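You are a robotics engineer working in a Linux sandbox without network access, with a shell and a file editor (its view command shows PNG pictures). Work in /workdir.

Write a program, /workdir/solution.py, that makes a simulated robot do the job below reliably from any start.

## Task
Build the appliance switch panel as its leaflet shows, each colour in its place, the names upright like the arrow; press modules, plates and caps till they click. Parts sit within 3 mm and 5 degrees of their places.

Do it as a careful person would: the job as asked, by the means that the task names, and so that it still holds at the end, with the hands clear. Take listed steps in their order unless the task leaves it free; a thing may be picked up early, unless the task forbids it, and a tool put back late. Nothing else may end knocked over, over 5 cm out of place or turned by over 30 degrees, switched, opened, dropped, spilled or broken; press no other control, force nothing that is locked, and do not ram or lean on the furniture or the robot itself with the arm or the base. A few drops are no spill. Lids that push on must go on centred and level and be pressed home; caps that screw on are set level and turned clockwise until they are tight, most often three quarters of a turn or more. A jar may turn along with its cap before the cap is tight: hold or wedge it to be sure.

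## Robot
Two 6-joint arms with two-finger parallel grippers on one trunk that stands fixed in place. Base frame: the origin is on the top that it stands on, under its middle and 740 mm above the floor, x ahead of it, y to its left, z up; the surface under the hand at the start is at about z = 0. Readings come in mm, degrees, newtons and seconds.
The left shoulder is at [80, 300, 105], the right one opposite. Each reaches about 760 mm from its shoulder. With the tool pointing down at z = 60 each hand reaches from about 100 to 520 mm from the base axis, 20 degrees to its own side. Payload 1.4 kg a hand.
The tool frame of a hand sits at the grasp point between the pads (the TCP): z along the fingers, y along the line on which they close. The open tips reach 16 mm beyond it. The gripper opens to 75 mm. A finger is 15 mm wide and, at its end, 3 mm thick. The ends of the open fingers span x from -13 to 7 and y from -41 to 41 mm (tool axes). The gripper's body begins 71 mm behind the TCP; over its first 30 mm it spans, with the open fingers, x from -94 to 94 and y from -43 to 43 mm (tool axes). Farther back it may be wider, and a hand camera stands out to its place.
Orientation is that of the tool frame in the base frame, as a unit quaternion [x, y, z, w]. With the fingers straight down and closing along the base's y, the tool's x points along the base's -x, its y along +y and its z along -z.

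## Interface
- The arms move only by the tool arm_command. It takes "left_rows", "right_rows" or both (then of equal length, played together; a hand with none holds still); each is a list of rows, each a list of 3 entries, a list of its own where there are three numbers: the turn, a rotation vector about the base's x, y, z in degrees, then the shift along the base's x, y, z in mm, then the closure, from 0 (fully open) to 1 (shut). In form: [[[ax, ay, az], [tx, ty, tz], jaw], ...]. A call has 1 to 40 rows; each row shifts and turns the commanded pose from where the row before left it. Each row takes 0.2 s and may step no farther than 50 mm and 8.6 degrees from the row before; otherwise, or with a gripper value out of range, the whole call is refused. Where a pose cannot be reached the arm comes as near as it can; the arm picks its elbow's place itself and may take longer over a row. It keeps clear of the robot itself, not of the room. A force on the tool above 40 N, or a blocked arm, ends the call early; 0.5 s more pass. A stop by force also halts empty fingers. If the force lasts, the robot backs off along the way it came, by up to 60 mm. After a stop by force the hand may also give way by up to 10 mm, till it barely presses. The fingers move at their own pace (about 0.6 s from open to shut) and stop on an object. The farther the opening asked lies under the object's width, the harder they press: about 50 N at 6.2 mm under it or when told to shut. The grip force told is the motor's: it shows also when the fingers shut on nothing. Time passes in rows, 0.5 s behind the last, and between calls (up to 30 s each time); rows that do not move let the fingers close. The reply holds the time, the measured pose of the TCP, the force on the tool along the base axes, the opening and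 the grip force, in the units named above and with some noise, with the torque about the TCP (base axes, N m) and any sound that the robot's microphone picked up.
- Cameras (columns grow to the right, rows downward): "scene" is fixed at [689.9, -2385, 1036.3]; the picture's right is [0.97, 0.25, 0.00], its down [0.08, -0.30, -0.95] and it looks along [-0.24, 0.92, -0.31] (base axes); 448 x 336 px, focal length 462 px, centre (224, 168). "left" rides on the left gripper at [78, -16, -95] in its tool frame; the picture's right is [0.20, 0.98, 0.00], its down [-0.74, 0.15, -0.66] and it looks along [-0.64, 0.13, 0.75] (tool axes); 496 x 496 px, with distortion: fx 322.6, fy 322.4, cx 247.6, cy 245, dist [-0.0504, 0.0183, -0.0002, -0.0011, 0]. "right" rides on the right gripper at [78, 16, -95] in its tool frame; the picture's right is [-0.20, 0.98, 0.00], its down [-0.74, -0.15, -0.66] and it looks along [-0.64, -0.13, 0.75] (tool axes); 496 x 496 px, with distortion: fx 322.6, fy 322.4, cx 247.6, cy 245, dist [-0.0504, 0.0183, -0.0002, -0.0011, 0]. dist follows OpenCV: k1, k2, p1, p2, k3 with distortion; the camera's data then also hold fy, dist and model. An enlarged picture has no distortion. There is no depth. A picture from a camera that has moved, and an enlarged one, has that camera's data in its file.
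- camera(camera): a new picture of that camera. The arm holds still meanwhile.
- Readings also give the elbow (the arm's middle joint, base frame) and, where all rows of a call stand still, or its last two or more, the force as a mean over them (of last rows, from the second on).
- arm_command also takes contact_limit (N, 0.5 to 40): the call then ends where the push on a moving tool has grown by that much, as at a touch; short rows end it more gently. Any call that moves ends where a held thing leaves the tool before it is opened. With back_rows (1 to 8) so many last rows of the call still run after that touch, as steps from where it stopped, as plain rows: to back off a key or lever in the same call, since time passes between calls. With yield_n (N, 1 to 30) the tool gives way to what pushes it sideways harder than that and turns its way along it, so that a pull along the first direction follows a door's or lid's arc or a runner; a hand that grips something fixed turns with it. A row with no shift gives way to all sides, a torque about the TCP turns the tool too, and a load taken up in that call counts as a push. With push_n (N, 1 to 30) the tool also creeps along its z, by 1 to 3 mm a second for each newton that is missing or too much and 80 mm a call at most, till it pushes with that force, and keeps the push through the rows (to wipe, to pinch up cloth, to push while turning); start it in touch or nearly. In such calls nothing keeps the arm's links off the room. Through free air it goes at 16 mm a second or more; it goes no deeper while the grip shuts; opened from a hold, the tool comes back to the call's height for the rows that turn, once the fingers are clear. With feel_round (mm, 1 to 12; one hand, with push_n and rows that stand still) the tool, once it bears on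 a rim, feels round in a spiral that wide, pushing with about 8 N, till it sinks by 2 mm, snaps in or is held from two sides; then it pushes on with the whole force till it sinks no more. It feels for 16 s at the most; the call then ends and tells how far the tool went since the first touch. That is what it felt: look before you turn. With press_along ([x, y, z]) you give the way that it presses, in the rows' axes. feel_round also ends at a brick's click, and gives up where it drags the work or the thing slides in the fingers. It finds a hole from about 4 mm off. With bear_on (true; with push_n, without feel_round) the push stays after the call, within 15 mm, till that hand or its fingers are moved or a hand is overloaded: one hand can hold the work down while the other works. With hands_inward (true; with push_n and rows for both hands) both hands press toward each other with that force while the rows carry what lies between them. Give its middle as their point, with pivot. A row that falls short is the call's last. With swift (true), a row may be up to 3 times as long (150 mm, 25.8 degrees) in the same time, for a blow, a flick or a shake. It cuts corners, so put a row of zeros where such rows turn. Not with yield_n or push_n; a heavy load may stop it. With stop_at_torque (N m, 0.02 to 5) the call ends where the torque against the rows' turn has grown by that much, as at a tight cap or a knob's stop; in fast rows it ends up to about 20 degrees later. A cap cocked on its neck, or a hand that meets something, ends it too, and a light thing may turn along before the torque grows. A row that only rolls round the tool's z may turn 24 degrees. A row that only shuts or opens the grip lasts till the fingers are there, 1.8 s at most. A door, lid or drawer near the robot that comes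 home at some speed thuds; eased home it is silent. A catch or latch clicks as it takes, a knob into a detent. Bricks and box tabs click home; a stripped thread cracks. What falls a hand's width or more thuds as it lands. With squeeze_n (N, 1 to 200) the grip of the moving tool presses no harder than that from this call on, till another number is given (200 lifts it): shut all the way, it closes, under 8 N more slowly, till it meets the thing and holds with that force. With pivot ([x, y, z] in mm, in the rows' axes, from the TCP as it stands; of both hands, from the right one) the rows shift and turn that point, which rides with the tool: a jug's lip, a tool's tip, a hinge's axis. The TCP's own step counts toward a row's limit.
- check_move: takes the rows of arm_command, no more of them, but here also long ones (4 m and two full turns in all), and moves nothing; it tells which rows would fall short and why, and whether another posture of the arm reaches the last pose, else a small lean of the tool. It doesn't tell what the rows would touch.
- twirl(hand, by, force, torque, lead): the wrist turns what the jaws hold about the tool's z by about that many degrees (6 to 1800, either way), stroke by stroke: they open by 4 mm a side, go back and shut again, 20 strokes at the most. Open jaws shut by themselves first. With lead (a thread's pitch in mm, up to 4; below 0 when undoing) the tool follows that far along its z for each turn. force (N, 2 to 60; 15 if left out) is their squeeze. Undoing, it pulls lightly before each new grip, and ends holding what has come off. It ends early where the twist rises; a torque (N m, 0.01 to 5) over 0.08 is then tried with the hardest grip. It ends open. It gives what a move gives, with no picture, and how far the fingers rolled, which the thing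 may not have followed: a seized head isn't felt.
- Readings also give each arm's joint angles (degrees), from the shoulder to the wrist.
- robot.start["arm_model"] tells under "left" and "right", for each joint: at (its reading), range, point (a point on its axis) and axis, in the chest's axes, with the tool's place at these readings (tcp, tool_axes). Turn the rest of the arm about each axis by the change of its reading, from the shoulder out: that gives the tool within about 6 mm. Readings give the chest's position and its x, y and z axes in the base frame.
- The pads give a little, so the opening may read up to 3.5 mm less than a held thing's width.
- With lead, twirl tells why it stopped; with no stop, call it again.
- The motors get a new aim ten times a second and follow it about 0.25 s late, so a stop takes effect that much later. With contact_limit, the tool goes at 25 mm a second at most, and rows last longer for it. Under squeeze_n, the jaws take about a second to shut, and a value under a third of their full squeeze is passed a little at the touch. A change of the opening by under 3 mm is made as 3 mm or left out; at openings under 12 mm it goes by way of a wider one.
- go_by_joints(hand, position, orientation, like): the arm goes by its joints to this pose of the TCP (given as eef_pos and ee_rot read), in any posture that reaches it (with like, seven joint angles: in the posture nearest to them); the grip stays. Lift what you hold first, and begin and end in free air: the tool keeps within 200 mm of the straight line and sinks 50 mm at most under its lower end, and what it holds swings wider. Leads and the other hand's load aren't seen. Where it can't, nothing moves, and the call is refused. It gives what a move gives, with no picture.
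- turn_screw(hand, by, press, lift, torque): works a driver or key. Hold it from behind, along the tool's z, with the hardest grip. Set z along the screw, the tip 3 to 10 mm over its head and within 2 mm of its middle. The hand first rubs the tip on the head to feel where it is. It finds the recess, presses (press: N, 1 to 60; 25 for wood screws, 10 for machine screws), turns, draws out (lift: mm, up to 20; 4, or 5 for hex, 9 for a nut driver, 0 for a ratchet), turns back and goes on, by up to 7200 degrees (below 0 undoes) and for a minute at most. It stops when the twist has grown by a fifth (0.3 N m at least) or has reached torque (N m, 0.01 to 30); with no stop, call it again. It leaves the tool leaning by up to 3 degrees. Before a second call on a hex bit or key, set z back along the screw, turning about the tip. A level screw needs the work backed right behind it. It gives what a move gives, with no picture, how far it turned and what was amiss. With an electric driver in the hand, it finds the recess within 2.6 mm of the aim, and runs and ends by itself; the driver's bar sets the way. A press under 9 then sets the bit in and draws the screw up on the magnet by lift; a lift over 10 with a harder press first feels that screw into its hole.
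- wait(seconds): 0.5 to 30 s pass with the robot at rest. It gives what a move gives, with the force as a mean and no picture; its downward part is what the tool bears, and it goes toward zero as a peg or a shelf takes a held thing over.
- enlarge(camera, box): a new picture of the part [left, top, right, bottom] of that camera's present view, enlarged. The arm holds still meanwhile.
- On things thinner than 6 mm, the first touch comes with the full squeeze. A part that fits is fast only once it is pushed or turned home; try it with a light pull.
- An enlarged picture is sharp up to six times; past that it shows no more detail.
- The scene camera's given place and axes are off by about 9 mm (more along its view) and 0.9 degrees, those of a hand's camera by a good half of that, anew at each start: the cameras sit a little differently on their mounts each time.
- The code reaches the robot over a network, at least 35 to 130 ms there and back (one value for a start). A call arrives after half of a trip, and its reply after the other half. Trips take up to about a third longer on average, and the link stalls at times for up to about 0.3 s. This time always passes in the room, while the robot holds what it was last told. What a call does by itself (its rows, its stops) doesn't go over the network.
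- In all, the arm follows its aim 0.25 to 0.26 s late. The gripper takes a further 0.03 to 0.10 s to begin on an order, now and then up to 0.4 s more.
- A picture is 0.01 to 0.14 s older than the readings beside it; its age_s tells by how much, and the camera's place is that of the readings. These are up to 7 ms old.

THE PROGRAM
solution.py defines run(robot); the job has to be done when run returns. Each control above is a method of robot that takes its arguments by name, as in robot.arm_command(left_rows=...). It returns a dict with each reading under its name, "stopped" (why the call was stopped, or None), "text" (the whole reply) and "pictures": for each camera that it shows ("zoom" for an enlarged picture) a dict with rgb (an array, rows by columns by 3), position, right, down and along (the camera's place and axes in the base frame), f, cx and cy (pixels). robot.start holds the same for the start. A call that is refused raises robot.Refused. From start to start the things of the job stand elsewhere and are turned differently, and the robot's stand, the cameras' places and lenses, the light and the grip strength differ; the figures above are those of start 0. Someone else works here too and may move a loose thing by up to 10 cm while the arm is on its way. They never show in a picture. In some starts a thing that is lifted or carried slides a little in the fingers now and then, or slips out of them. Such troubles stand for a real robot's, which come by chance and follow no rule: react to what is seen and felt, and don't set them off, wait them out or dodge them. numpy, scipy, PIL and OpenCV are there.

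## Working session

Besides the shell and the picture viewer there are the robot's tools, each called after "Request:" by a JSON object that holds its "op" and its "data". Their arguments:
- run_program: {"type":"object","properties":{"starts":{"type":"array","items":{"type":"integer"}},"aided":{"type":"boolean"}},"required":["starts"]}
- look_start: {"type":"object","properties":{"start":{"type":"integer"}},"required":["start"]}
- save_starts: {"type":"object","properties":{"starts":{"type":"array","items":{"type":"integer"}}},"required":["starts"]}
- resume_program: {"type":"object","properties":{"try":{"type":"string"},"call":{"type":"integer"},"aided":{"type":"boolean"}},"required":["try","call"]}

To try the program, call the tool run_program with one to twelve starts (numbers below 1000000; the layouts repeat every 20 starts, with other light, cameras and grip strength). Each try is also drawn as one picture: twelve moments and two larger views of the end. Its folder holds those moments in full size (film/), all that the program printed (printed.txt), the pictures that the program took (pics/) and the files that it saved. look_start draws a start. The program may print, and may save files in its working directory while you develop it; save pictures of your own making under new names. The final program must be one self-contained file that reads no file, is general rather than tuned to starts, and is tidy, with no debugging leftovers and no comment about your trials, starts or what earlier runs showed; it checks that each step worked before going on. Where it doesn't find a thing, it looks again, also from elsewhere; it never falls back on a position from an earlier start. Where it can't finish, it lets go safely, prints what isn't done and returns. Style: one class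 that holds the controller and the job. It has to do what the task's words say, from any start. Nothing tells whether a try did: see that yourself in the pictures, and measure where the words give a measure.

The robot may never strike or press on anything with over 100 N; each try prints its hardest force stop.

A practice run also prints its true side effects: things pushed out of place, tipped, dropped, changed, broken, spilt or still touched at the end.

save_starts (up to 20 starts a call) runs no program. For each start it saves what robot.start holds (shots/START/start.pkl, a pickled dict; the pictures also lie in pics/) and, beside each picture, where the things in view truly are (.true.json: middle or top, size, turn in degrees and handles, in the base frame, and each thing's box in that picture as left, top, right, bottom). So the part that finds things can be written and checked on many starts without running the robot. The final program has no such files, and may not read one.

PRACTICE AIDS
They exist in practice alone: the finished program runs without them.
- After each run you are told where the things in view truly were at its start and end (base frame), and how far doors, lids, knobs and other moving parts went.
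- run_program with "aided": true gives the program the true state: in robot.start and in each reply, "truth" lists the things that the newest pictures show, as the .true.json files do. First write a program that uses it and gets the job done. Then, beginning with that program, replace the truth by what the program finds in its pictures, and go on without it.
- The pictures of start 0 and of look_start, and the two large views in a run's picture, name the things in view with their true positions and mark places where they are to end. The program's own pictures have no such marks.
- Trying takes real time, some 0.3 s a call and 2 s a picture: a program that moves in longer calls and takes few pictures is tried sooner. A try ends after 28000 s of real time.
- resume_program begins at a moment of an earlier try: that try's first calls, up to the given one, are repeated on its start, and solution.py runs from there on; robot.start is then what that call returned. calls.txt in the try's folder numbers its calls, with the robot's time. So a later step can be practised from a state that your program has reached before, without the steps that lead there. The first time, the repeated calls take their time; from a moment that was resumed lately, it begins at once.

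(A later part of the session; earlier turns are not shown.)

```bash
cd /workdir/dev; sed -n 340,681p p1_model.py; sed -n 1,30p p2_arm.py
```

```text
    """The pose in which a shape, turned so, touches the level z = 0 with its middle over the origin."""
    middle = carry(turn, (shape.corners.min(0) + shape.corners.max(0)) / 2)
    return shift(-middle[0], -middle[1], -lowest(shape, turn)) @ turn


def rests(kind):
    """The poses in which a part may lie at the origin. Tipped over, its top points along -x."""
    return [grounded(SHAPES[kind], spin("y", -tipped) @ spin("z", rolled)) for tipped, rolled in KINDS[kind].rests]


def new_plan(grasp, width, cost):
    """A way to hold a part: the tool's pose in its frame. With a turn, it can be seated so, turned by that."""
    return SimpleNamespace(grasp=grasp, width=width, cost=cost, spare=0, turn=None)


def seating_plans(thing):
    """The ways to hold a part that stands upright. The steeper the hand, the better the camera sees the part's place."""
    steepest = 20 if thing.kind in ROUND else 40
    for (yaw, width, low), pitch in itertools.product(KINDS[thing.kind].holds, range(-10, steepest + 1, 5)):
        tips = low + FINGER_HALF * abs(np.sin(np.radians(pitch)))
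        grasp = shift(z=tips) @ pointing_down(yaw, pitch) @ shift(z=-FINGER_TIP)
        yield new_plan(grasp, width, abs(pitch - 2) - 0.5 * width)


def moving_plans(thing):
    """The ways to hold a part however it lies. The cost is how far the hand would lean with the part upright."""
    handles, floor = KINDS[thing.kind].handles, lowest(thing.shape, thing.pose)
    ends = [np.eye(4), OTHER_END] if thing.kind == "fuse" and lean(thing.pose) > 45 else [np.eye(4)]
    for end, (point, axis, turn, width), angle, side in itertools.product(ends, handles, range(0, 360, 3), (0, 180)):
        tool = thing.pose @ end @ shift(*point) @ spin(axis, turn) @ spin("y", angle) @ spin("z", side)
        slant = 180 - lean(tool)
        if slant < MOST_LEAN + 0.5 and abs(tool[2, 1]) < 0.42 and (angle % 6 == 0 or slant > MOST_LEAN - 3):
            corners = carry(tool, grid((-FINGER_HALF, FINGER_HALF), (-width / 2, width / 2), 4))
            tool = shift(z=max(0.0, floor + 0.4 - corners[:, 2].min())) @ tool @ shift(z=4 - FINGER_TIP)
            grasp = inverse(thing.pose) @ tool
            off_centre = np.linalg.norm(np.subtract(point, handles[0][0]))
            yield new_plan(grasp, width, 180 - lean(end @ grasp) + 0.5 * off_centre)


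def leaflet_steps(order, labels):
    """The slots of each step of the leaflet, in the panel's frame. A fuse or a cap goes by its holder's slot."""
    def slot(kind, x, y, z, colour=None, base=None):
        name = f"{colour + ' ' if colour else ''}{kind} {WINDOWS.index(x) + 1 if x else 1 + (y < 0)}"
        return SimpleNamespace(name=name, kind=kind, place=shift(x, y, z), base=base, colour=colour,
                               tried=False, thing=None)

    frames = [slot("frame", 0, y, FRAME_SEAT) for y in (SWITCH_ROW, FUSE_ROW)]
    switches = [slot("switch", x, SWITCH_ROW, MODULE_SEAT, colour) for x, colour in zip(WINDOWS, order)]
    holders = [slot("holder", x, FUSE_ROW, MODULE_SEAT) for x in WINDOWS]
    plates = [slot("plate", 0, y, PLATE_SEAT) for y in (SWITCH_ROW, FUSE_ROW)]
    fuses = [slot("fuse", x, FUSE_ROW, FUSE_SEAT, label, holder) for x, holder, label in zip(WINDOWS, holders, labels)]
    caps = [slot("cap", x, FUSE_ROW, CAP_SEAT, None, holder) for x, holder in zip(WINDOWS, holders)]
    return [frames, switches[::-1], holders[::-1], plates, fuses[::-1], caps[::-1]]


def hand_points(opening):
    """Points all over the fingers, the gripper's body and the camera, in the tool's frame."""
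    points = list(BODY_POINTS)
    for up in (0, 2, 4, 7, 10, 14, 19, 25, 32, 42, 54, 68):
        thick = np.interp(up, (0, 27, 80), (3.1, 8.2, 30))
        points += [(x, side * (opening / 2 + y), FINGER_TIP - up) for side in (-1, 1) for y in (0.05 * up, thick)
                   for x in np.linspace(-FINGER_HALF - 0.9 * up, FINGER_HALF, 5 + up // 6)]
    return np.array(points)


def distance_to(shape, points):
    """About how near points in a shape's frame come to its solids; below 0 if one is inside."""
    near = points[((points > shape.corners.min(0) - 10) & (points < shape.corners.max(0) + 10)).all(1)]
    return min([10.0] + [(near @ planes[:, :3].T + planes[:, 3]).max(1).min() for planes in shape.solids if len(near)])


def edge_points(shape, eye):
    """A shape's edges from an eye in its frame: sharp places, places as drawn, and directions."""
    edges = shape.edges
    sharp, way, face_a, face_b, radius = np.split(edges, (3, 6, 9, 12), axis=1)
    ray, both = eye - sharp, face_a + face_b
    rim = np.cross(way, ray)
    rim *= np.sign((rim * both).sum(1, keepdims=True)) / np.maximum(np.linalg.norm(rim, axis=1, keepdims=True), 1e-9)
    crease = ((ray * face_a).sum(1) > 0) & ((ray * face_b).sum(1) > 0)
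    drawn = sharp + radius * (np.where(crease[:, None], both * np.sqrt(0.5), rim) - both)
    for x, y, size, low, high in shape.posts:
        toward = np.arctan2(eye[1] - y, eye[0] - x)
        aside = np.arccos(size / max(np.hypot(eye[0] - x, eye[1] - y), size))
        side = np.array([(x + size * np.cos(toward + s * aside), y + size * np.sin(toward + s * aside), z)
                         for s in (-1, 1) for z in np.arange(low + 0.6, high, shape.step)])
        sharp, drawn = np.vstack([sharp, side]), np.vstack([drawn, side])
        way = np.vstack([way, np.tile((0, 0, 1.0), (len(side), 1))])
    return sharp, drawn, way


def hidden_by(shape, eye, points):
    """Which points a shape's solids hide from an eye, all in the shape's frame."""
    hidden = np.zeros(len(points), bool)
    low, high = shape.corners.min(0), shape.corners.max(0)
    ray = np.where(np.abs(eye - points) < 1e-9, 1e-9, eye - points)
    a, b = (low - points) / ray, (high - points) / ray
    near = np.nonzero(np.maximum(np.minimum(a, b).max(1), 0) <= np.minimum(np.maximum(a, b).min(1), 1))[0]
    for planes in shape.solids if len(near) else ():
        outside = points[near] @ planes[:, :3].T + planes[:, 3] + 0.25
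        rate = ray[near] @ planes[:, :3].T
        cross = -outside / np.where(np.abs(rate) < 1e-9, 1e-9, rate)
        hidden[near] |= np.where(rate < 0, cross, 0).max(1) < np.where(rate >= 0, cross, 1).min(1)
    return hidden


def sample(image, pixels):
    """The image's values at an array of sub-pixel places."""
    flat = pixels.reshape(-1, 2).astype(np.float32)
    grid = np.vstack([flat, np.zeros((-len(flat) % 2048, 2), np.float32)]).reshape(-1, 2048, 2)
    values = cv2.remap(image, grid, None, cv2.INTER_LINEAR, borderMode=cv2.BORDER_REPLICATE)
    return values.reshape(grid.shape[0] * 2048, -1)[:len(flat)].reshape(*pixels.shape[:-1], -1)


def make_view(picture, balance=1.0):
    """A picture without distortion and colour cast, with its gradients and the camera's pose as read."""
    rgb = np.ascontiguousarray(picture["rgb"])
    focal = np.array([picture["f"], picture.get("fy", picture["f"])], float)
    centre = np.array([picture["cx"], picture["cy"]], float) - 0.5
    if picture.get("dist") is not None:
        lens = np.array([[focal[0], 0, centre[0]], [0, focal[1], centre[1]], [0, 0, 1]])
        maps = cv2.initUndistortRectifyMap(lens, np.array(picture["dist"], float), None, lens,
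                                           rgb.shape[1::-1], cv2.CV_32FC1)
        rgb = cv2.remap(rgb, *maps, cv2.INTER_CUBIC, borderMode=cv2.BORDER_REPLICATE)
    smooth = cv2.GaussianBlur(np.float32(rgb * balance), (0, 0), 0.8)
    axes = np.array([picture["right"], picture["down"], picture["along"]], float).T
    return SimpleNamespace(
        rgb=rgb, smooth=smooth, focal=focal, centre=centre, size=np.array(rgb.shape[1::-1]),
        dx=cv2.Sobel(smooth, cv2.CV_32F, 1, 0, scale=1 / 8), dy=cv2.Sobel(smooth, cv2.CV_32F, 0, 1, scale=1 / 8),
        light=cv2.GaussianBlur(smooth.mean(2), (0, 0), 2.0) + 25, read=pose(squared(axes), picture["position"]),
        camera=None, strengths=None)


def project(view, points):
    """The pixels of points given in the camera's frame."""
    return points[..., :2] / np.maximum(points[..., 2:], 1.0) * view.focal + view.centre


def image_edges(view, points, ways):
    """The pixels and unit normals of edge points given in the camera's frame."""
    pixels = project(view, points)
    along = project(view, points + 0.1 * ways) - pixels
    along /= np.maximum(np.linalg.norm(along, axis=-1, keepdims=True), 1e-9)
    return pixels, np.stack([-along[..., 1], along[..., 0]], axis=-1)


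def nearest_edges(view, pixels, normals, reach):
    """How far along its normal each pixel finds an edge of its own direction, and how clearly."""
    offsets = np.arange(-reach - 1, reach + 1.01, 0.5)
    along = np.c_[normals[:, 1], -normals[:, 0]]
    line = pixels[:, None] + offsets[:, None] * normals[:, None]
    band = line[:, :, None] + np.array([-1.5, 0, 1.5])[:, None] * along[:, None, None]
    dx, dy, light = sample(view.dx, band).mean(2), sample(view.dy, band).mean(2), sample(view.light, pixels)
    across = np.linalg.norm(dx * normals[:, None, :1] + dy * normals[:, None, 1:], axis=2) / light
    askew = np.linalg.norm(dx * along[:, None, :1] + dy * along[:, None, 1:], axis=2) / light
    inner = across[:, 1:-1]
    peak = (inner >= across[:, :-2]) & (inner > across[:, 2:]) & (inner > 0.012) & (inner > 1.6 * askew[:, 1:-1])
    merit = np.where(peak, np.sqrt(inner) * np.exp(-0.5 * (offsets[1:-1] / (0.7 * reach)) ** 2), 0)
    row, best = np.arange(len(pixels)), merit.argmax(1) + 1
    before, top, after = across[row, best - 1], across[row, best], across[row, best + 1]
    distance = offsets[best] + 0.25 * (before - after) / np.minimum(before - 2 * top + after, -1e-9)
    found = merit.max(1) > 0
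    return np.where(found, distance, 0), np.where(found, np.minimum(top / 0.05, 1), 0)


def fit_edges(view, points, ways, start, expected, spread, reaches):
    """The pose in the camera's frame at which edge points lie on the picture's edges.

    The expected pose holds it with the given spread along and about its own axes. Returns the
    pose and the share of the points that found their edge.
    """
    fitted, prior, share = start, np.diag(1 / np.square(spread, dtype=float)), 0.0
    zoom = max(1.0, view.focal[0] / 400) ** 0.6
    for reach in reaches if len(points) >= 8 else ():
        seen = carry(fitted, points)
        pixels, normals = image_edges(view, seen, ways @ fitted[:3, :3].T)
        distance, weight = nearest_edges(view, pixels, normals, round(reach * zoom))
        scaled = normals * view.focal / seen[:, 2:]
        pull = np.c_[scaled, -(scaled * seen[:, :2]).sum(1) / seen[:, 2]] @ fitted[:3, :3]
        rates = np.c_[pull, np.radians(np.cross(points, pull))]
        strayed, step = to_twist(inverse(expected) @ fitted), np.zeros(6)
        for width in (0.6, 0.25, 0.25, 0.25):
            trust = 0.3 * weight / (1 + ((distance - rates @ step) / (width * reach * zoom)) ** 2) ** 2 / zoom ** 2
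            step = np.linalg.solve(rates.T @ (rates * trust[:, None]) + prior,
                                   rates.T @ (trust * distance) - prior @ strayed)
        fitted = fitted @ from_twist(step)
        share = float(np.mean(weight * np.exp(-0.5 * ((distance - rates @ step) / zoom) ** 2)))
    return fitted, share


def edge_support(view, pixels, normals):
    """How strongly the picture has an edge of the right direction at or beside each pixel (0 to 1)."""
    if view.strengths is None:
        layers = []
        for angle in np.arange(8) * np.pi / 8:
            c, s = np.cos(angle), np.sin(angle)
            across = np.linalg.norm(c * view.dx + s * view.dy, axis=2)
            askew = np.linalg.norm(c * view.dy - s * view.dx, axis=2)
            strength = np.clip((across - 1.5 * askew) / view.light / 0.07, 0, 1).astype(np.float32)
            layers.append(cv2.GaussianBlur(strength, (0, 0), 1.2))
        view.strengths = np.array(layers)
    layer = np.rint(np.arctan2(normals[..., 1], normals[..., 0]) * 8 / np.pi).astype(int) % 8
    x, y = np.rint(pixels[..., 0]).astype(int), np.rint(pixels[..., 1]).astype(int)
    inside = (x >= 0) & (x < view.size[0]) & (y >= 0) & (y < view.size[1])
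    return view.strengths[layer, np.where(inside, y, 0), np.where(inside, x, 0)] * inside


def best_apart(scores, places, apart, count):
    """The indices of the best scores whose places lie at least so far apart."""
    scores, chosen = scores.astype(float), []
    while len(chosen) < count and scores.max() > 0:
        chosen.append(int(scores.argmax()))
        scores[np.linalg.norm(places - places[chosen[-1]], axis=1) < apart] = 0
    return chosen


def fit_from_afar(view, points, ways, expected, spread, reach, starts=4):
    """Like fit_edges, for edges that may lie up to reach pixels from where they are expected."""
    if len(points) < 8:
        return expected, 0.0
    few = slice(None, None, max(1, len(points) // 400))
    seen = carry(expected, points[few])
    pixels, normals = image_edges(view, seen, ways[few] @ expected[:3, :3].T)
    slides = np.array(list(itertools.product(np.arange(-reach, reach + 1, 2.0), repeat=2)))
    scores = edge_support(view, pixels + slides[:, None], normals[None]).mean(1)
    depth = 1 / np.mean(1 / seen[:, 2])
    tries = [fit_edges(view, points[few], ways[few], shift(*(slides[k] * depth / view.focal)) @ expected,
                       expected, spread, (10, 8, 6, 4, 3) if reach > 20 else (6, 4, 3))
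             for k in best_apart(scores, slides, 7, starts)]
    best = max(tries, key=lambda found: found[1])[0] if tries else expected
    return fit_edges(view, points, ways, best, expected, spread, (4, 3, 2))


def scan(view, shape, groups, centre, radius, step, unexplained):
    """Slides a shape over a level grid round a centre, to see where a view's unexplained edges bear it out.

    Each group is a list of ways it may lie, as poses over the origin. Returns the grid's points
    and, for each group, the best score at each point and the number of the pose that has it.
    """
    extent = max(np.abs(carry(stance, shape.corners)[:, :2]).max() for group in groups for stance in group)
    cells, margin = int(radius / step), int(extent / step) + 2
    size, line = 2 * cells + 1, np.arange(-cells, cells + 1) * step
    first = np.add(centre, -(cells + margin) * step)
    lens = np.array([[view.focal[0], 0, view.centre[0]], [0, view.focal[1], view.centre[1]], [0, 0, 1]])
    to_pixels, pixels = lens @ inverse(view.camera)[:3], np.indices(view.size, np.float32).T

    @functools.cache
    def support(*way):
        vanishing = np.float32(to_pixels[:, :3] @ way)
        along = vanishing[:2] - pixels * vanishing[2]
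        return edge_support(view, pixels, along[..., ::-1] * np.float32((-1, 1))) * unexplained

    @functools.cache
    def layer(height, *way):
        level = np.array([[0, step, first[0]], [step, 0, first[1]], [0, 0, height * step], [0, 0, 1.0]])
        return cv2.warpPerspective(support(*way), to_pixels @ level, (size + 2 * margin,) * 2,
                                   flags=cv2.INTER_NEAREST | cv2.WARP_INVERSE_MAP)

    def score(stance):
        eye = carry(inverse(shift(*centre) @ stance), view.camera[:3, 3])
        points, _, ways = edge_points(shape, eye)
        shown = np.nonzero(~hidden_by(shape, eye, points))[0]
        shown = shown[::len(shown) // 160 + 1]
        ways = np.rint(2.4 * ways[shown] @ stance[:3, :3].T)
        ways *= np.sign(ways @ (25, 5, 1))[:, None]
        return sum(layer(z, *way)[margin + x:margin + x + size, margin + y:margin + y + size] for (x, y, z), way
                   in zip(np.rint(carry(stance, points[shown]) / step).astype(int), ways)).ravel() / len(shown)

    scores = [np.array([score(stance) for stance in group]) for group in groups]
    return grid(line + centre[0], line + centre[1], 0), [(each.max(0), each.argmax(0)) for each in scores]


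def without_ridges(scores, half=24):
    """A scan's scores less what runs on in a line: any stretch of a long edge looks a little like a small part."""
    square = scores.reshape(round(np.sqrt(len(scores))), -1)
    wide, ridges = cv2.dilate(square, np.ones((3, 3))), []
    for angle in np.radians(np.arange(0, 180, 7.5)):
        end = np.rint(half * np.array([np.cos(angle), np.sin(angle)])).astype(int)
        line = cv2.line(np.zeros((2 * half + 1,) * 2, np.uint8), half - end, half + end, 1)
        ridges.append(cv2.morphologyEx(wide, cv2.MORPH_OPEN, line))
    return (square - 0.7 * np.max(ridges, axis=0)).ravel()


def grid(xs, ys, z):
    return np.stack(np.meshgrid(np.array(xs, float), ys, [z], indexing="ij"), axis=-1).reshape(-1, 3)


def colour_names(rgb):
    logs = np.log(np.asarray(rgb, np.float32) + 4)
    apart = (logs[..., ::2] - logs[..., 1:2])[..., None, :] - np.float32(list(COLOURS.values()))
    return np.array(list(COLOURS))[(apart ** 2).sum(-1).argmin(-1)]


def blobs(mask, least):
    """The middles and areas of a mask's patches, the largest first."""
    _, _, stats, middles = cv2.connectedComponentsWithStats(mask.astype(np.uint8))
    found = [(middle, area) for middle, area in zip(middles[1:], stats[1:, cv2.CC_STAT_AREA]) if area >= least]
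    return sorted(found, key=lambda blob: -blob[1])


def guess_kits(view):
    """Poses of the kit that put the panel's arrow on something yellow and its tiles on blue, the best first."""
    yellow = np.uint8(colour_names(view.smooth) == "yellow")
    blue = np.clip(4 * np.log((view.smooth[..., 2] + 4) / (view.smooth[..., 0] + 4)) - 0.5, -0.5, 1)
    probes = grid(np.arange(-130, 131, 10), np.arange(-110, 111, 10), TILE_TOP)
    tiled = (np.abs(probes[:, :2]) < (115, 95)).all(1)
    boxed = (np.abs(probes[:, 0]) < 73) & (np.abs(np.abs(probes[:, 1]) - SWITCH_ROW) < 26)
    probes[boxed, 2] = BOX_TOP
    wanted, guesses = np.where(tiled & ~boxed, 1.0, -1.0), []
    for middle, _ in blobs(cv2.dilate(yellow, np.ones((5, 5))), 80)[:8]:
        ray = view.camera[:3, :3] @ np.r_[(middle - view.centre) / view.focal, 1]
        if ray[2] > -0.2:
            continue
        arrow = view.camera[:3, 3] + ray * (TILE_TOP - view.camera[2, 3]) / ray[2]
        for yaw in range(0, 360, 4):
            kit = shift(*arrow[:2]) @ spin("z", yaw) @ shift(-ARROW[0], -ARROW[1])
            pixels = project(view, carry(inverse(view.camera) @ kit, probes))
            inside = ((pixels > 0) & (pixels < view.size - 1)).all(1)
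            guesses.append(((sample(blue, pixels)[:, 0] * wanted * inside).sum(), kit))
    if not guesses:
        return []
    places = np.array([carry(kit, (100, -80, 0)) for _, kit in guesses])
    return [guesses[k][1] for k in best_apart(np.array([score for score, _ in guesses]), places, 25, 3)]


def switch_order(view):
    """The switches' colours in a picture of the leaflet, from the arrow's end on, or None."""
    names = colour_names(view.smooth)
    patches = {name: blobs(cv2.morphologyEx(np.uint8(names == name), cv2.MORPH_OPEN, np.ones((3, 3))), 20)[:12]
               for name in SWITCH_COLOURS}
    arrows = np.array([middle for middle, _ in blobs(names == "yellow", 12)]).reshape(-1, 2)
    for row in itertools.product(*patches.values()):
        middles, areas = (np.array(column) for column in zip(*row))
        size = np.sqrt(areas.mean())
        if areas.max() > 3 * areas.min() or np.ptp(middles, axis=0).max() > 7 * size:
            continue
        for order in itertools.permutations(range(4)):
            steps = np.diff(middles[list(order)], axis=0)
            step, pitch = steps.mean(0), np.linalg.norm(steps.mean(0))
            arrow = middles[order[0]] + (ARROW[0] - WINDOWS[0]) / (WINDOWS[1] - WINDOWS[0]) * step
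            if np.abs(steps - step).max() < 0.25 * pitch and (np.linalg.norm(arrows - arrow, axis=1) < 1.2 * pitch).any():
                return [SWITCH_COLOURS[k] for k in order]
    return None

class PanelBuilder:
    """The right arm's controller and the job."""

    def __init__(self, robot):
        self.robot = robot
        self.reply = robot.start
        self.clicked = False        # whether the last sound was that of a latch taking
        self.latches = 0            # how many were heard to take, less those heard to come open
        self.doubtful_latches = 0   # how many should have taken and were never heard to

        model = robot.start["arm_model"]["right"]
        self.joint_numbers = [k for k, axis in enumerate(model["axis"]) if np.any(axis)]
        chest = pose(squared(np.array(robot.start["chest axes"]).T), robot.start["chest position"])
        axes = np.array(model["axis"], float)[self.joint_numbers] @ chest[:3, :3].T
        self.joint_axes = axes / np.linalg.norm(axes, axis=1, keepdims=True)
        self.joint_points = carry(chest, np.array(model["point"])[self.joint_numbers])
        self.joint_zero = np.array(model["at"], float)[self.joint_numbers]
        self.joint_range = np.array(model["range"], float)[self.joint_numbers]
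        self.tool_zero = chest @ pose(squared(np.array(model["tool_axes"]).T), model["tcp"])

        self.joints = self.read_joints()        # as read
        self.bias = np.zeros(6)                 # true angles less the read ones, over all postures
        self.offsets = np.zeros(6)              # the same in the last picture
        self.sightings = []                     # postures, and the tool's pose as seen in them
        self.aim = self.forward(self.joints)    # the commanded pose, base frame
        self.lag = np.tile(FRICTION, (2, 1))    # the friction as learnt, each way
        self.jaw = 0.0

        self.kit = np.eye(4)                    # the kit in the base frame
```

```bash
cd /workdir/dev; cat p3_see.py p4_find.py
```

```text
    # ------------------------------------------------------------------ seeing

    def kit_things(self):
        """What is known of the kit, but for the part in the hand."""
        return [thing for thing in self.things if thing is not self.held and thing.kind != "leaflet"]

    def in_sight(self, view, points, things=(), far=430.0):
        """Which points lie in a view with nothing before them: not the hand, the known things or the given ones."""
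        seen = carry(inverse(view.camera), points)
        pixels = project(view, seen)
        clear = (seen[:, 2] > 30) & (seen[:, 2] < far) & (pixels > 5).all(1) & (pixels < view.size - 6).all(1)
        hiders = {id(thing): (thing.shape, thing.pose) for thing in (*self.things, *things)}
        for shape, place in [(gripper_shape(self.opening), view.camera @ inverse(self.mount)), *hiders.values()]:
            back = inverse(place)
            clear[clear] = ~hidden_by(shape, carry(back, view.camera[:3, 3]), carry(back, points[clear]))
        return clear

    def visible_edges(self, view, things):
        """The edge points of things that nothing hides in a view, and their directions."""
        parts = []
        for thing in things:
            sharp, drawn, ways = edge_points(thing.shape, carry(inverse(thing.pose), view.camera[:3, 3]))
            parts.append(np.c_[carry(thing.pose, sharp), carry(thing.pose, drawn), ways @ thing.pose[:3, :3].T])
        edges = np.vstack(parts)
        edges = edges[self.in_sight(view, edges[:, :3], things)]
        return edges[:, 3:6], edges[:, 6:]

    def colours_at(self, view, thing, points):
        """The colours of those points of a thing's surface that a view shows."""
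        points = carry(thing.pose, points)
        points = points[self.in_sight(view, points, [thing])]
        return sample(view.smooth, project(view, carry(inverse(view.camera), points))) if len(points) else np.zeros((0, 3))

    def calibrate_mount(self, view):
        """Finds the camera's true place on the hand, and its colour cast, from the grey fingers in a picture."""
        _, points, ways = edge_points(gripper_shape(self.opening), self.mount[:3, 3])
        told = inverse(self.mount)
        fits = [fit_from_afar(view, points, ways, shift(z=depth) @ told, (7, 7, 7, 0.4, 0.4, 0.4), 40, 2)
                for depth in (-14, -7, 0, 7, 14)]
        fitted, share = max(fits, key=lambda found: found[1])
        if share > 0.6:
            self.mount = inverse(fitted)
            pads = [(x, side * (self.opening / 2 + y), z) for side in (-1, 1)
                    for x, y, z in ((6, 4, -5), (6, 5, -15), (6, 8, -25), (6, 10, -35), (-10, 0, -10), (-15, 1, -20))]
            grey = np.median(sample(np.float32(view.rgb), project(view, carry(fitted, pads))), axis=0) + 4
            self.balance = grey.mean() / grey
        return share > 0.6

    def take_view(self):
        self.view = make_view(self.listen(self.robot.camera(camera="right"))["pictures"]["right"], self.balance)
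        self.view.camera = self.tool @ self.mount
        if self.held:
            self.held.pose = self.tool @ self.grip
        return self.view

    def fit_camera(self, view, things, reach, spread):
        """The camera's pose from the things in a view, and the share of their edges that agrees."""
        pivot = view.camera @ inverse(self.mount)
        points, ways = self.visible_edges(view, things)
        fitted, share = fit_from_afar(view, carry(inverse(pivot), points), ways @ pivot[:3, :3],
                                      inverse(self.mount), spread, reach)
        return pivot @ inverse(fitted), share if len(points) > 60 else 0.0

    def look(self, without=(), settled=False):
        """Takes a picture and learns from it where the hand truly is. Tells whether that worked."""
        view = self.take_view()
        things = [thing for thing in self.kit_things() if not any(thing is other for other in without)]
        searches = ((4, (1, 1, 1, 0.4, 0.4, 0.4)), (16, (3, 3, 3, 1, 1, 1)), (44, (8, 8, 8, 3, 3, 3)))
        for reach, spread in searches[0 if settled else 1:]:
            camera, view.share = self.fit_camera(view, things, reach, spread)
            if view.share > 0.55:
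                break
        if view.share < 0.45:
            return False
        view.camera = camera
        self.learn(camera @ inverse(self.mount))
        if self.held:
            self.held.pose = self.tool @ self.grip
        return True

    def look_by(self, thing):
        """Like look, by the last view of one thing alone: for where nothing else is in sight."""
        camera, share = self.fit_camera(self.view, [thing], 16, (3, 3, 3, 0.3, 0.3, 0.3))
        self.note("look by", thing.kind, share)
        if share > 0.55:
            self.view.camera = camera
            self.learn(camera @ inverse(self.mount))
        return share > 0.55

    def fit_thing(self, thing, spread, reach=0, view=None):
        """A thing's pose in a view, within reach of where it is believed to be, and the share of edges that agrees."""
        view, origin = view or self.view, thing.pose[:3, 3]
        points, ways = self.visible_edges(view, [thing])
        expected = inverse(view.camera) @ shift(*origin)
        if reach:
            pixels = min(60, round(reach * view.focal[0] / max(expected[2, 3], 50)))
            fitted, share = fit_from_afar(view, points - origin, ways, expected, spread, pixels)
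        else:
            fitted, share = fit_edges(view, points - origin, ways, expected, expected, spread, (4, 3, 2, 2))
        return view.camera @ fitted @ shift(*-origin) @ thing.pose, share * min(1.0, len(points) / 40)

    def likely_poses(self, kind, groups, centre, radius, step, count):
        """The best places in the last view for each group of ways that a thing may lie, as in scan."""
        view, shape, unexplained = self.view, SHAPES[kind], np.ones(self.view.size[::-1], np.uint8)
        known = self.visible_edges(view, [self.board] if kind == "panel" else self.things)[0]
        x, y = np.rint(project(view, carry(inverse(view.camera), known))).astype(int).T
        unexplained[y, x] = 0
        places, results = scan(view, shape, groups, centre, radius, step, cv2.erode(unexplained, np.ones((4, 4))))
        for group, (scores, stances) in zip(groups, results):
            scores = without_ridges(scores) if kind in ROUND else scores
            few = np.argsort(-scores)[:len(scores) // 5]
            middles = places[few] + carry(group[0], shape.corners.mean(0))
            few = few[self.in_sight(view, middles)] if kind in KINDS else few
            for k in best_apart(scores[few], places[few], 10, count) if len(few) else ():
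                yield shift(*places[few[k]]) @ group[stances[few[k]]]

    def enlarged(self, box):
        view = make_view(self.listen(self.robot.enlarge(camera="right", box=box))["pictures"]["zoom"], self.balance)
        view.camera = self.view.camera
        return view

    def close_up(self, thing):
        """An enlarged picture of a thing in the last view, or that view itself if the thing fills much of it."""
        pixels = project(self.view, carry(inverse(self.view.camera) @ thing.pose, thing.shape.corners))
        low, high = pixels.min(0), pixels.max(0)
        side = int(max((high - low).max() + 40, 90))
        if side > 260:
            return self.view
        left, top = np.clip((low + high - side) / 2, 0, self.view.size - side).astype(int).tolist()
        return self.enlarged([left, top, left + side, top + side])

    def refit(self, thing, reach=0, view=None):
        """Brings the place of a thing that rests on something up to date. Tells whether it was seen."""
        view = view or (self.close_up(thing) if thing.kind in ROUND or thing.spread is ASKEW else self.view)
        place, share = self.fit_thing(thing, thing.spread, reach, view)
        self.note("refit", thing.kind, gap(thing.pose, place), share, quiet=True)
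        if share > 0.55:
            thing.pose = place
        return share > 0.55

    def refit_held(self):
        """Finds the held part's pose in the fingers, where it may have slid or swung. Tells whether it was seen."""
        thing, tool, view = self.held, self.tool, self.close_up(self.held)
        place, share = self.fit_thing(thing, (1, 1, 0.3, 2, 2, 2), 2, view)
        if share < self.grip_share - 0.1:
            options = [(place, share + 0.05)]
            for swing in range(-80, 81, 8):
                thing.pose = self.swung(tool, swing)
                options.append(self.fit_thing(thing, (4, 4, 4, 5, 5, 5), 8, view if abs(swing) < 20 else self.view))
            thing.pose = max(options, key=lambda found: found[1])[0]
            place, share = self.fit_thing(thing, (2, 2, 2, 3, 3, 3), 1, self.close_up(thing))
        self.note("held", gap(tool @ self.grip, place), share, self.grip_share, self.opening, quiet=share > 0.6 and np.abs(gap(tool @ self.grip, place) / (1, 1, 1, 2, 2, 2)).max() < 1.5)
        if share > 0.5:
            self.grip, self.grip_share = inverse(tool) @ place, share
        thing.pose = tool @ self.grip
        return share > 0.4

    def bearing(self, point):
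        """The heading from the shoulder to a point."""
        away = np.subtract(point[:2], carry(inverse(self.kit), self.joint_points[0])[:2])
        return np.degrees(np.arctan2(away[1], away[0]))

    def lookout(self, target, distance, turn=0.0):
        """The tool's pose from which a point lies in the clear part of the picture, or None."""
        for _, pitch, share in sorted((pitch + 90 * abs(1 - share), pitch, share) for pitch in range(0, 61, 3)
                                      for share in (0.7, 0.8, 0.9, 1.0, 1.2, 1.5)):
            aim = self.mount[:3, 3] + share * distance * np.array([-0.36, -0.07, 0.93])
            tool = shift(*target) @ pointing_down(self.bearing(target), pitch) @ spin("z", -turn) @ shift(*-aim)
            if self.posture(self.raised(tool), 4) is not None:
                return self.raised(tool)
        return None

    # ------------------------------------------------------------------ finding

    def find_kit(self):
        """Looks round the shoulder until the panel is seen, and takes the kit's frame from it."""
        calibrated = self.calibrate_mount(self.view)
        self.straight(shift(z=50) @ self.tool, 25.0)
        for reach, turn in itertools.product((300, 420), (0, -45, 45, -90)):
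            self.kit, self.sightings = np.eye(4), []
            tool = self.lookout(self.joint_points[0] * (1, 1, 0) + carry(spin("z", turn), (reach, 0, 30)), 320)
            if tool is None or not self.travel(tool):
                continue
            calibrated = calibrated or self.calibrate_mount(self.take_view())
            view = self.take_view()
            read, fits = view.camera, []
            for kit in guess_kits(view):
                view.camera = inverse(kit) @ read
                view.camera = self.fit_camera(view, self.things, 44, (15, 15, 15, 4, 4, 4))[0]
                fits.append(self.fit_camera(view, self.things, 8, (3, 3, 3, 1, 1, 1)))
            view.camera, share = max(fits, key=lambda found: found[1], default=(read, 0.0))
            if share > 0.65:
                self.kit = read @ inverse(view.camera)
                self.learn(view.camera @ inverse(self.mount))
                return
        raise RuntimeError("the panel was not found")

    def look_at(self, point, without=(), turn=0.0):
        """Takes the hand to where it sees a point, and looks. Tells whether that worked."""
        tool = self.lookout((*point[:2], 20.0), 290.0, turn)
        return tool is not None and self.can_reach(self.posture(tool)) and self.travel(tool) and self.look(without)

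    def move_panel(self, place):
        step = place @ inverse(self.panel.pose)
        for thing in self.things:
            if thing.on_panel:
                thing.pose = step @ thing.pose

    def find_panel(self):
        """Looks whether the panel has been shifted on the board, and if so where to."""
        before = self.panel.pose
        for aside in (0, 120, -120):
            if not self.look_at(before[:2, 3] + (aside, 0), [thing for thing in self.things if thing.on_panel]):
                continue
            fits = [self.fit_thing(self.panel, ON_LEVEL, 3)]
            if fits[0][1] < 0.65:
                stances = [spin("z", heading(before) + yaw) for yaw in range(-45, 46, 2)]
                for place in self.likely_poses("panel", [stances], before[:2, 3], 110, 2, 4):
                    self.move_panel(place)
                    fits.append(self.fit_thing(self.panel, ON_LEVEL, 4))
            place, share = max(fits, key=lambda found: found[1])
            self.note("panel", gap(before, place), share, quiet=share > 0.6 and np.abs(gap(before, place)).max() < 4)
            self.move_panel(place if share > 0.55 and np.abs(gap(before, place)).max() > 4 else before)
            if share > 0.55:
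                return

    def read_labels(self):
        """The fuses' colours, from the labels on the panel."""
        for point in ((0, -20), (0, -80), (40, -60), (-40, -60)):
            if self.look_at(point):
                labels = [self.colours_at(self.view, self.panel, grid(x + np.arange(-9, 10), LABEL_ROW + np.arange(-5, 6), TILE_TOP))
                          for x in WINDOWS]
                if min(len(label) for label in labels) > 120:
                    self.note("labels", [np.mean(colour_names(label) == "red").round(2) for label in labels], quiet=True)
                    return ["red" if np.mean(colour_names(label) == "red") > 0.12 else "black" for label in labels]
        raise RuntimeError("the labels could not be read")

    def read_leaflet(self):
        """The switches' order, from the leaflet's pictures. The hand looks for them from over the panel."""
        for yaw, pitch in itertools.product((90, 60, 120, 30, 150), (40, 28)):
            self.travel(shift(0, -20, 190) @ pointing_down(yaw, pitch))
            self.look()
            for left in (0, 236, 118):
                order = switch_order(self.enlarged([left, 30, left + 260, 290]))
                if order:
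                    self.locate_leaflet()
                    return order
        raise RuntimeError("the leaflet could not be read")

    def locate_leaflet(self):
        """Notes where the last view shows the leaflet behind the board, so that the hand keeps clear of it."""
        behind = self.board.shape.corners[:, 1].max() + 15
        stances = [spin("z", yaw) for yaw in np.arange(-12, 12.1, 1.5)]
        fits = [self.fit_thing(new_thing("leaflet", place), ON_LEVEL, 6) for x in (-120, 0, 120)
                for place in self.likely_poses("leaflet", [stances], (x, behind + 60), 60, 4, 4)]
        place, share = max((fit for fit in fits if fit[0][1, 3] > behind), key=lambda fit: fit[1], default=(None, 0))
        self.note("leaflet", place is not None and to_twist(place).round(), share, quiet=share > 0.6)
        if share > 0.55:
            self.things.append(new_thing("leaflet", place))

    def stands_free(self, thing, overlap=2.5):
        """Whether a thing's pose can be: it rests on something, and reaches no deeper than that into anything."""
        edges, cores = carry(thing.pose, thing.shape.edges[:, :3]), carry(thing.pose, thing.shape.cores)
        feet = edges[edges[:, 2] < edges[:, 2].min() + 1.0] - (0, 0, 5.0 if thing.spread is ASKEW else 2.5)

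        def depth(points):
            return -min(distance_to(other.shape, carry(inverse(other.pose), points)) for other in self.things)

        return (feet[:, 2].min() < 0 or depth(feet) > 0) and depth(cores) < 0 and depth(edges) < overlap

    def inspect(self, rivals):
        """Of the parts supposed in one spot, the one that a close picture bears out, or None."""
        view, least = self.close_up(rivals[0]), {"fuse": 0.6, "cap": 0.66}.get(rivals[0].kind, 0.55)
        for thing in rivals:
            thing.pose, thing.share = self.fit_thing(thing, thing.spread, 2, view)
            self.note("rival", thing.kind, to_twist(thing.pose).round(), thing.share, thing.spread is ASKEW, quiet=True)
        thing = max(rivals, key=lambda thing: thing.share + 0.06 * (lean(thing.pose) < 1) - 0.1 * (thing.spread is ASKEW))
        return thing if thing.share > least and self.looks_right(thing, view) else None

    def looks_right(self, thing, view):
        """Whether a supposed part has the colours of its kind. Reads its own colour, and which way round it is."""
        def shade(patch):
            colours = self.colours_at(view, thing, patch)
            return np.median(colours, axis=0) if len(colours) > 2 else np.full(3, np.nan)

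        def sleeve(radius, heights):
            return [carry(spin("z", angle), (radius, 0, z)) for angle in range(0, 360, 15) for z in heights]

        top = thing.shape.corners[:, 2].max()
        if thing.kind == "fuse":
            body, ends = shade(sleeve(3.0, (11, 13, 15, 17))), shade(sleeve(3.12, (2, 4, 21, 23)))
            self.note("inspect fuse", body.round(), ends.round(), quiet=True)
            thing.colour = "red" if colour_names(body) == "red" else "black"
            return body[1] < 0.75 * ends[1]
        if thing.kind == "cap":
            self.note("inspect cap", shade(sleeve(7.5, (4, 8, 12))).round(), np.median(self.view.smooth), quiet=True)
            return shade(sleeve(7.5, (4, 8, 12))).max() < 1.1 * np.median(self.view.smooth)
        if thing.kind in LONG:
            colour = shade(grid(np.arange(-68, 69, 4), (-21, 21), top))
        else:
            colour = shade(np.vstack([grid((-4, 0, 4), (-12, -9, 9, 12), top), grid((-10.5, 10.5), (-8, 0, 8), 35.5),
                                      grid((-6, 0, 6), (-15, 15), 35.5)]))
        self.note("inspect", thing.kind, colour.round(), quiet=True)
        if np.isnan(colour).any():
            return lean(thing.pose) > 150
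        if thing.kind == "switch" and lean(thing.pose) < 20:
            thing.colour = str(colour_names(colour))
            return thing.colour in SWITCH_COLOURS and self.read_name(thing, view)
        return (colour_names(colour) in SWITCH_COLOURS) if thing.kind == "switch" else colour_names(colour) == "grey"

    def read_name(self, thing, view):
        """Turns a switch's pose so that its name is upright: the name is on the lower half of the rocker."""
        lettering = []
        for side in (-1, 1):
            colours = self.colours_at(view, thing, grid(np.arange(-7, 7.1, 0.5), side * np.arange(4.5, 10, 0.5), MODULE_HIGH + 0.4))
            if len(colours) < 150:
                return False
            lettering.append(np.log(colours + 4).std(0).max())
        self.note("name", thing.colour, np.array(lettering), quiet=lettering[0] > 3 * lettering[1])
        if lettering[1] > lettering[0]:
            thing.pose = thing.pose @ spin("z", 180)
        return max(lettering) > 2 * min(lettering)

    def missing(self):
        return [name for name, kind in KINDS.items() if sum(thing.kind == name for thing in self.things) < kind.count]

    def loose_parts(self):
        return [thing for thing in self.things if thing.kind in KINDS and not thing.on_panel]

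    def forget(self, thing):
        self.things = [other for other in self.things if other is not thing]

    def standing_places(self, kind, centre, strayed):
        """The poses round a point at which the last view may show a part. A stray one may lie anyhow."""
        shape, eye = SHAPES[kind], self.view.camera[:3, 3]
        small, long = kind in ROUND, kind in LONG
        levels = LEVELS if strayed else (BOARD_TOP, RAIL_TOP)
        scanned = levels if long else (BOARD_TOP, BOX_TOP) if strayed else (BOARD_TOP,)
        groups = []
        for rest, level in itertools.product(rests(kind) if strayed else [np.eye(4)], scanned):
            step = 4 if long else 10 if lean(rest) % 180 or not small else 360
            span = 180 if small or not lean(rest) % 180 else 360
            groups.append([shift(z=level) @ spin("z", self.bearing(centre) - 90 + yaw) @ rest for yaw in range(0, span, step)])
        for place in self.likely_poses(kind, groups, centre, 170, 1 if small else 2, 8):
            middle = shape.corners.mean(0)
            ray, floor = carry(place, middle) - eye, lowest(shape, place)
            ends = [np.eye(4), shift(*middle) @ spin("y", 180) @ shift(*-middle)][:1 + (kind == "cap" and 0 < lean(place) < 180)]
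            for level, end in itertools.product(levels, ends):
                if abs(level - floor) < (1 if long else 33):
                    yield shift(*(ray * (level - floor) / ray[2])) @ place @ end

    def seated_places(self, kind):
        """The poses that a part may have in a hole of the rack or in an open slot."""
        places = [shift(*hole, RACK_SEAT) for hole in RACK_HOLES] if kind == "fuse" else []
        for slot in next((step for step in self.steps if not all(slot.thing for slot in step)), ()):
            if slot.kind == kind and slot.tried and not slot.thing:
                places += [shift(z=height) @ self.goal(slot) for height in {0.0, KINDS[kind].catch or 0.0}]
        return places

    def supposed_parts(self, kind, centre, strayed):
        """The parts of a kind that the last view may show round a point, each with its share of edges."""
        for place in self.seated_places(kind):
            thing = new_thing(kind, place)
            if np.linalg.norm(place[:2, 3] - centre) < 140:
                thing.share, thing.seated = max(0.5, self.fit_thing(thing, ON_LEVEL, 2)[1]) + 0.1, True
                yield thing
        for place in self.standing_places(kind, centre, strayed) if strayed or kind != "fuse" else ():
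            thing = new_thing(kind, place)
            if not self.stands_free(thing, np.inf):
                continue
            thing.pose, thing.share = self.fit_thing(thing, ON_LEVEL, 3)
            if strayed and thing.share > 0.3:
                place, better = self.fit_thing(thing, ASKEW, 3)
                if better > thing.share + 0.1:
                    thing.pose, thing.spread, thing.share = place, ASKEW, better - 0.1
            if thing.share > (0.38 if strayed and kind in ROUND else 0.5) and self.stands_free(thing):
                self.note("seen", kind, to_twist(thing.pose).round(), thing.share, thing.spread is ASKEW, quiet=True)
                yield thing

    def sight(self, centre, strayed):
        """Adds the missing parts that the last view shows round a point."""
        def pixel(thing):
            return project(self.view, carry(inverse(self.view.camera) @ thing.pose, thing.shape.corners.mean(0)))

        supposed = [thing for kind in self.missing() for thing in self.supposed_parts(kind, centre, strayed)]
        supposed.sort(key=lambda thing: -thing.share)
        while supposed:
            first = supposed[0]
            near = [thing.kind == first.kind and np.linalg.norm(pixel(thing) - pixel(first)) < 14 for thing in supposed]
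            rivals = [thing for thing in itertools.compress(supposed, near) if thing.seated or self.stands_free(thing)]
            supposed = [thing for thing, rival in zip(supposed, near) if not rival]
            known = any(np.linalg.norm(pixel(other) - pixel(first)) < 8 for other in self.loose_parts())
            thing = self.inspect(rivals[:8]) if rivals and first.kind in self.missing() and not known else None
            if thing:
                self.things.insert(0 if strayed else len(self.things), thing)
                self.note("found", thing.kind, thing.colour, to_twist(thing.pose).round(), thing.share, thing.spread is ASKEW, quiet=not strayed)
                self.overlay("found")

    def review(self):
        """Forgets the loose parts that should be plain in the last view and aren't there."""
        for thing in self.loose_parts():
            if thing.kind != "fuse" and self.in_sight(self.view, carry(thing.pose, thing.shape.corners), (), 380).mean() > 0.6:
                share = self.fit_thing(thing, thing.spread, 3)[1]
                self.note("review", thing.kind, thing.pose[:2, 3].round(), share, quiet=share > 0.5)
                if share < 0.45:
                    self.forget(thing)

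    def survey(self):
        for centre in BOARD_STATIONS:
            if self.missing() and self.look_at(centre):
                self.overlay("search")
                self.sight(centre, False)

    def search(self, near):
        """Looks for the missing parts from two sides round a point, then all over the board and round it."""
        self.rise()
        self.set_opening(FULL_OPENING)
        self.find_panel()
        stations = sorted(BOARD_STATIONS + OTHER_STATIONS, key=lambda point: np.linalg.norm(near[:2] - point))
        turn = next(self.search_turns)
        for centre, turn in [(near[:2], turn), (near[:2], turn + 60)] + [(centre, 0) for centre in stations]:
            if self.missing() and self.look_at(centre, (), turn):
                self.overlay("search")
                self.review()
                self.sight(centre, True)
```

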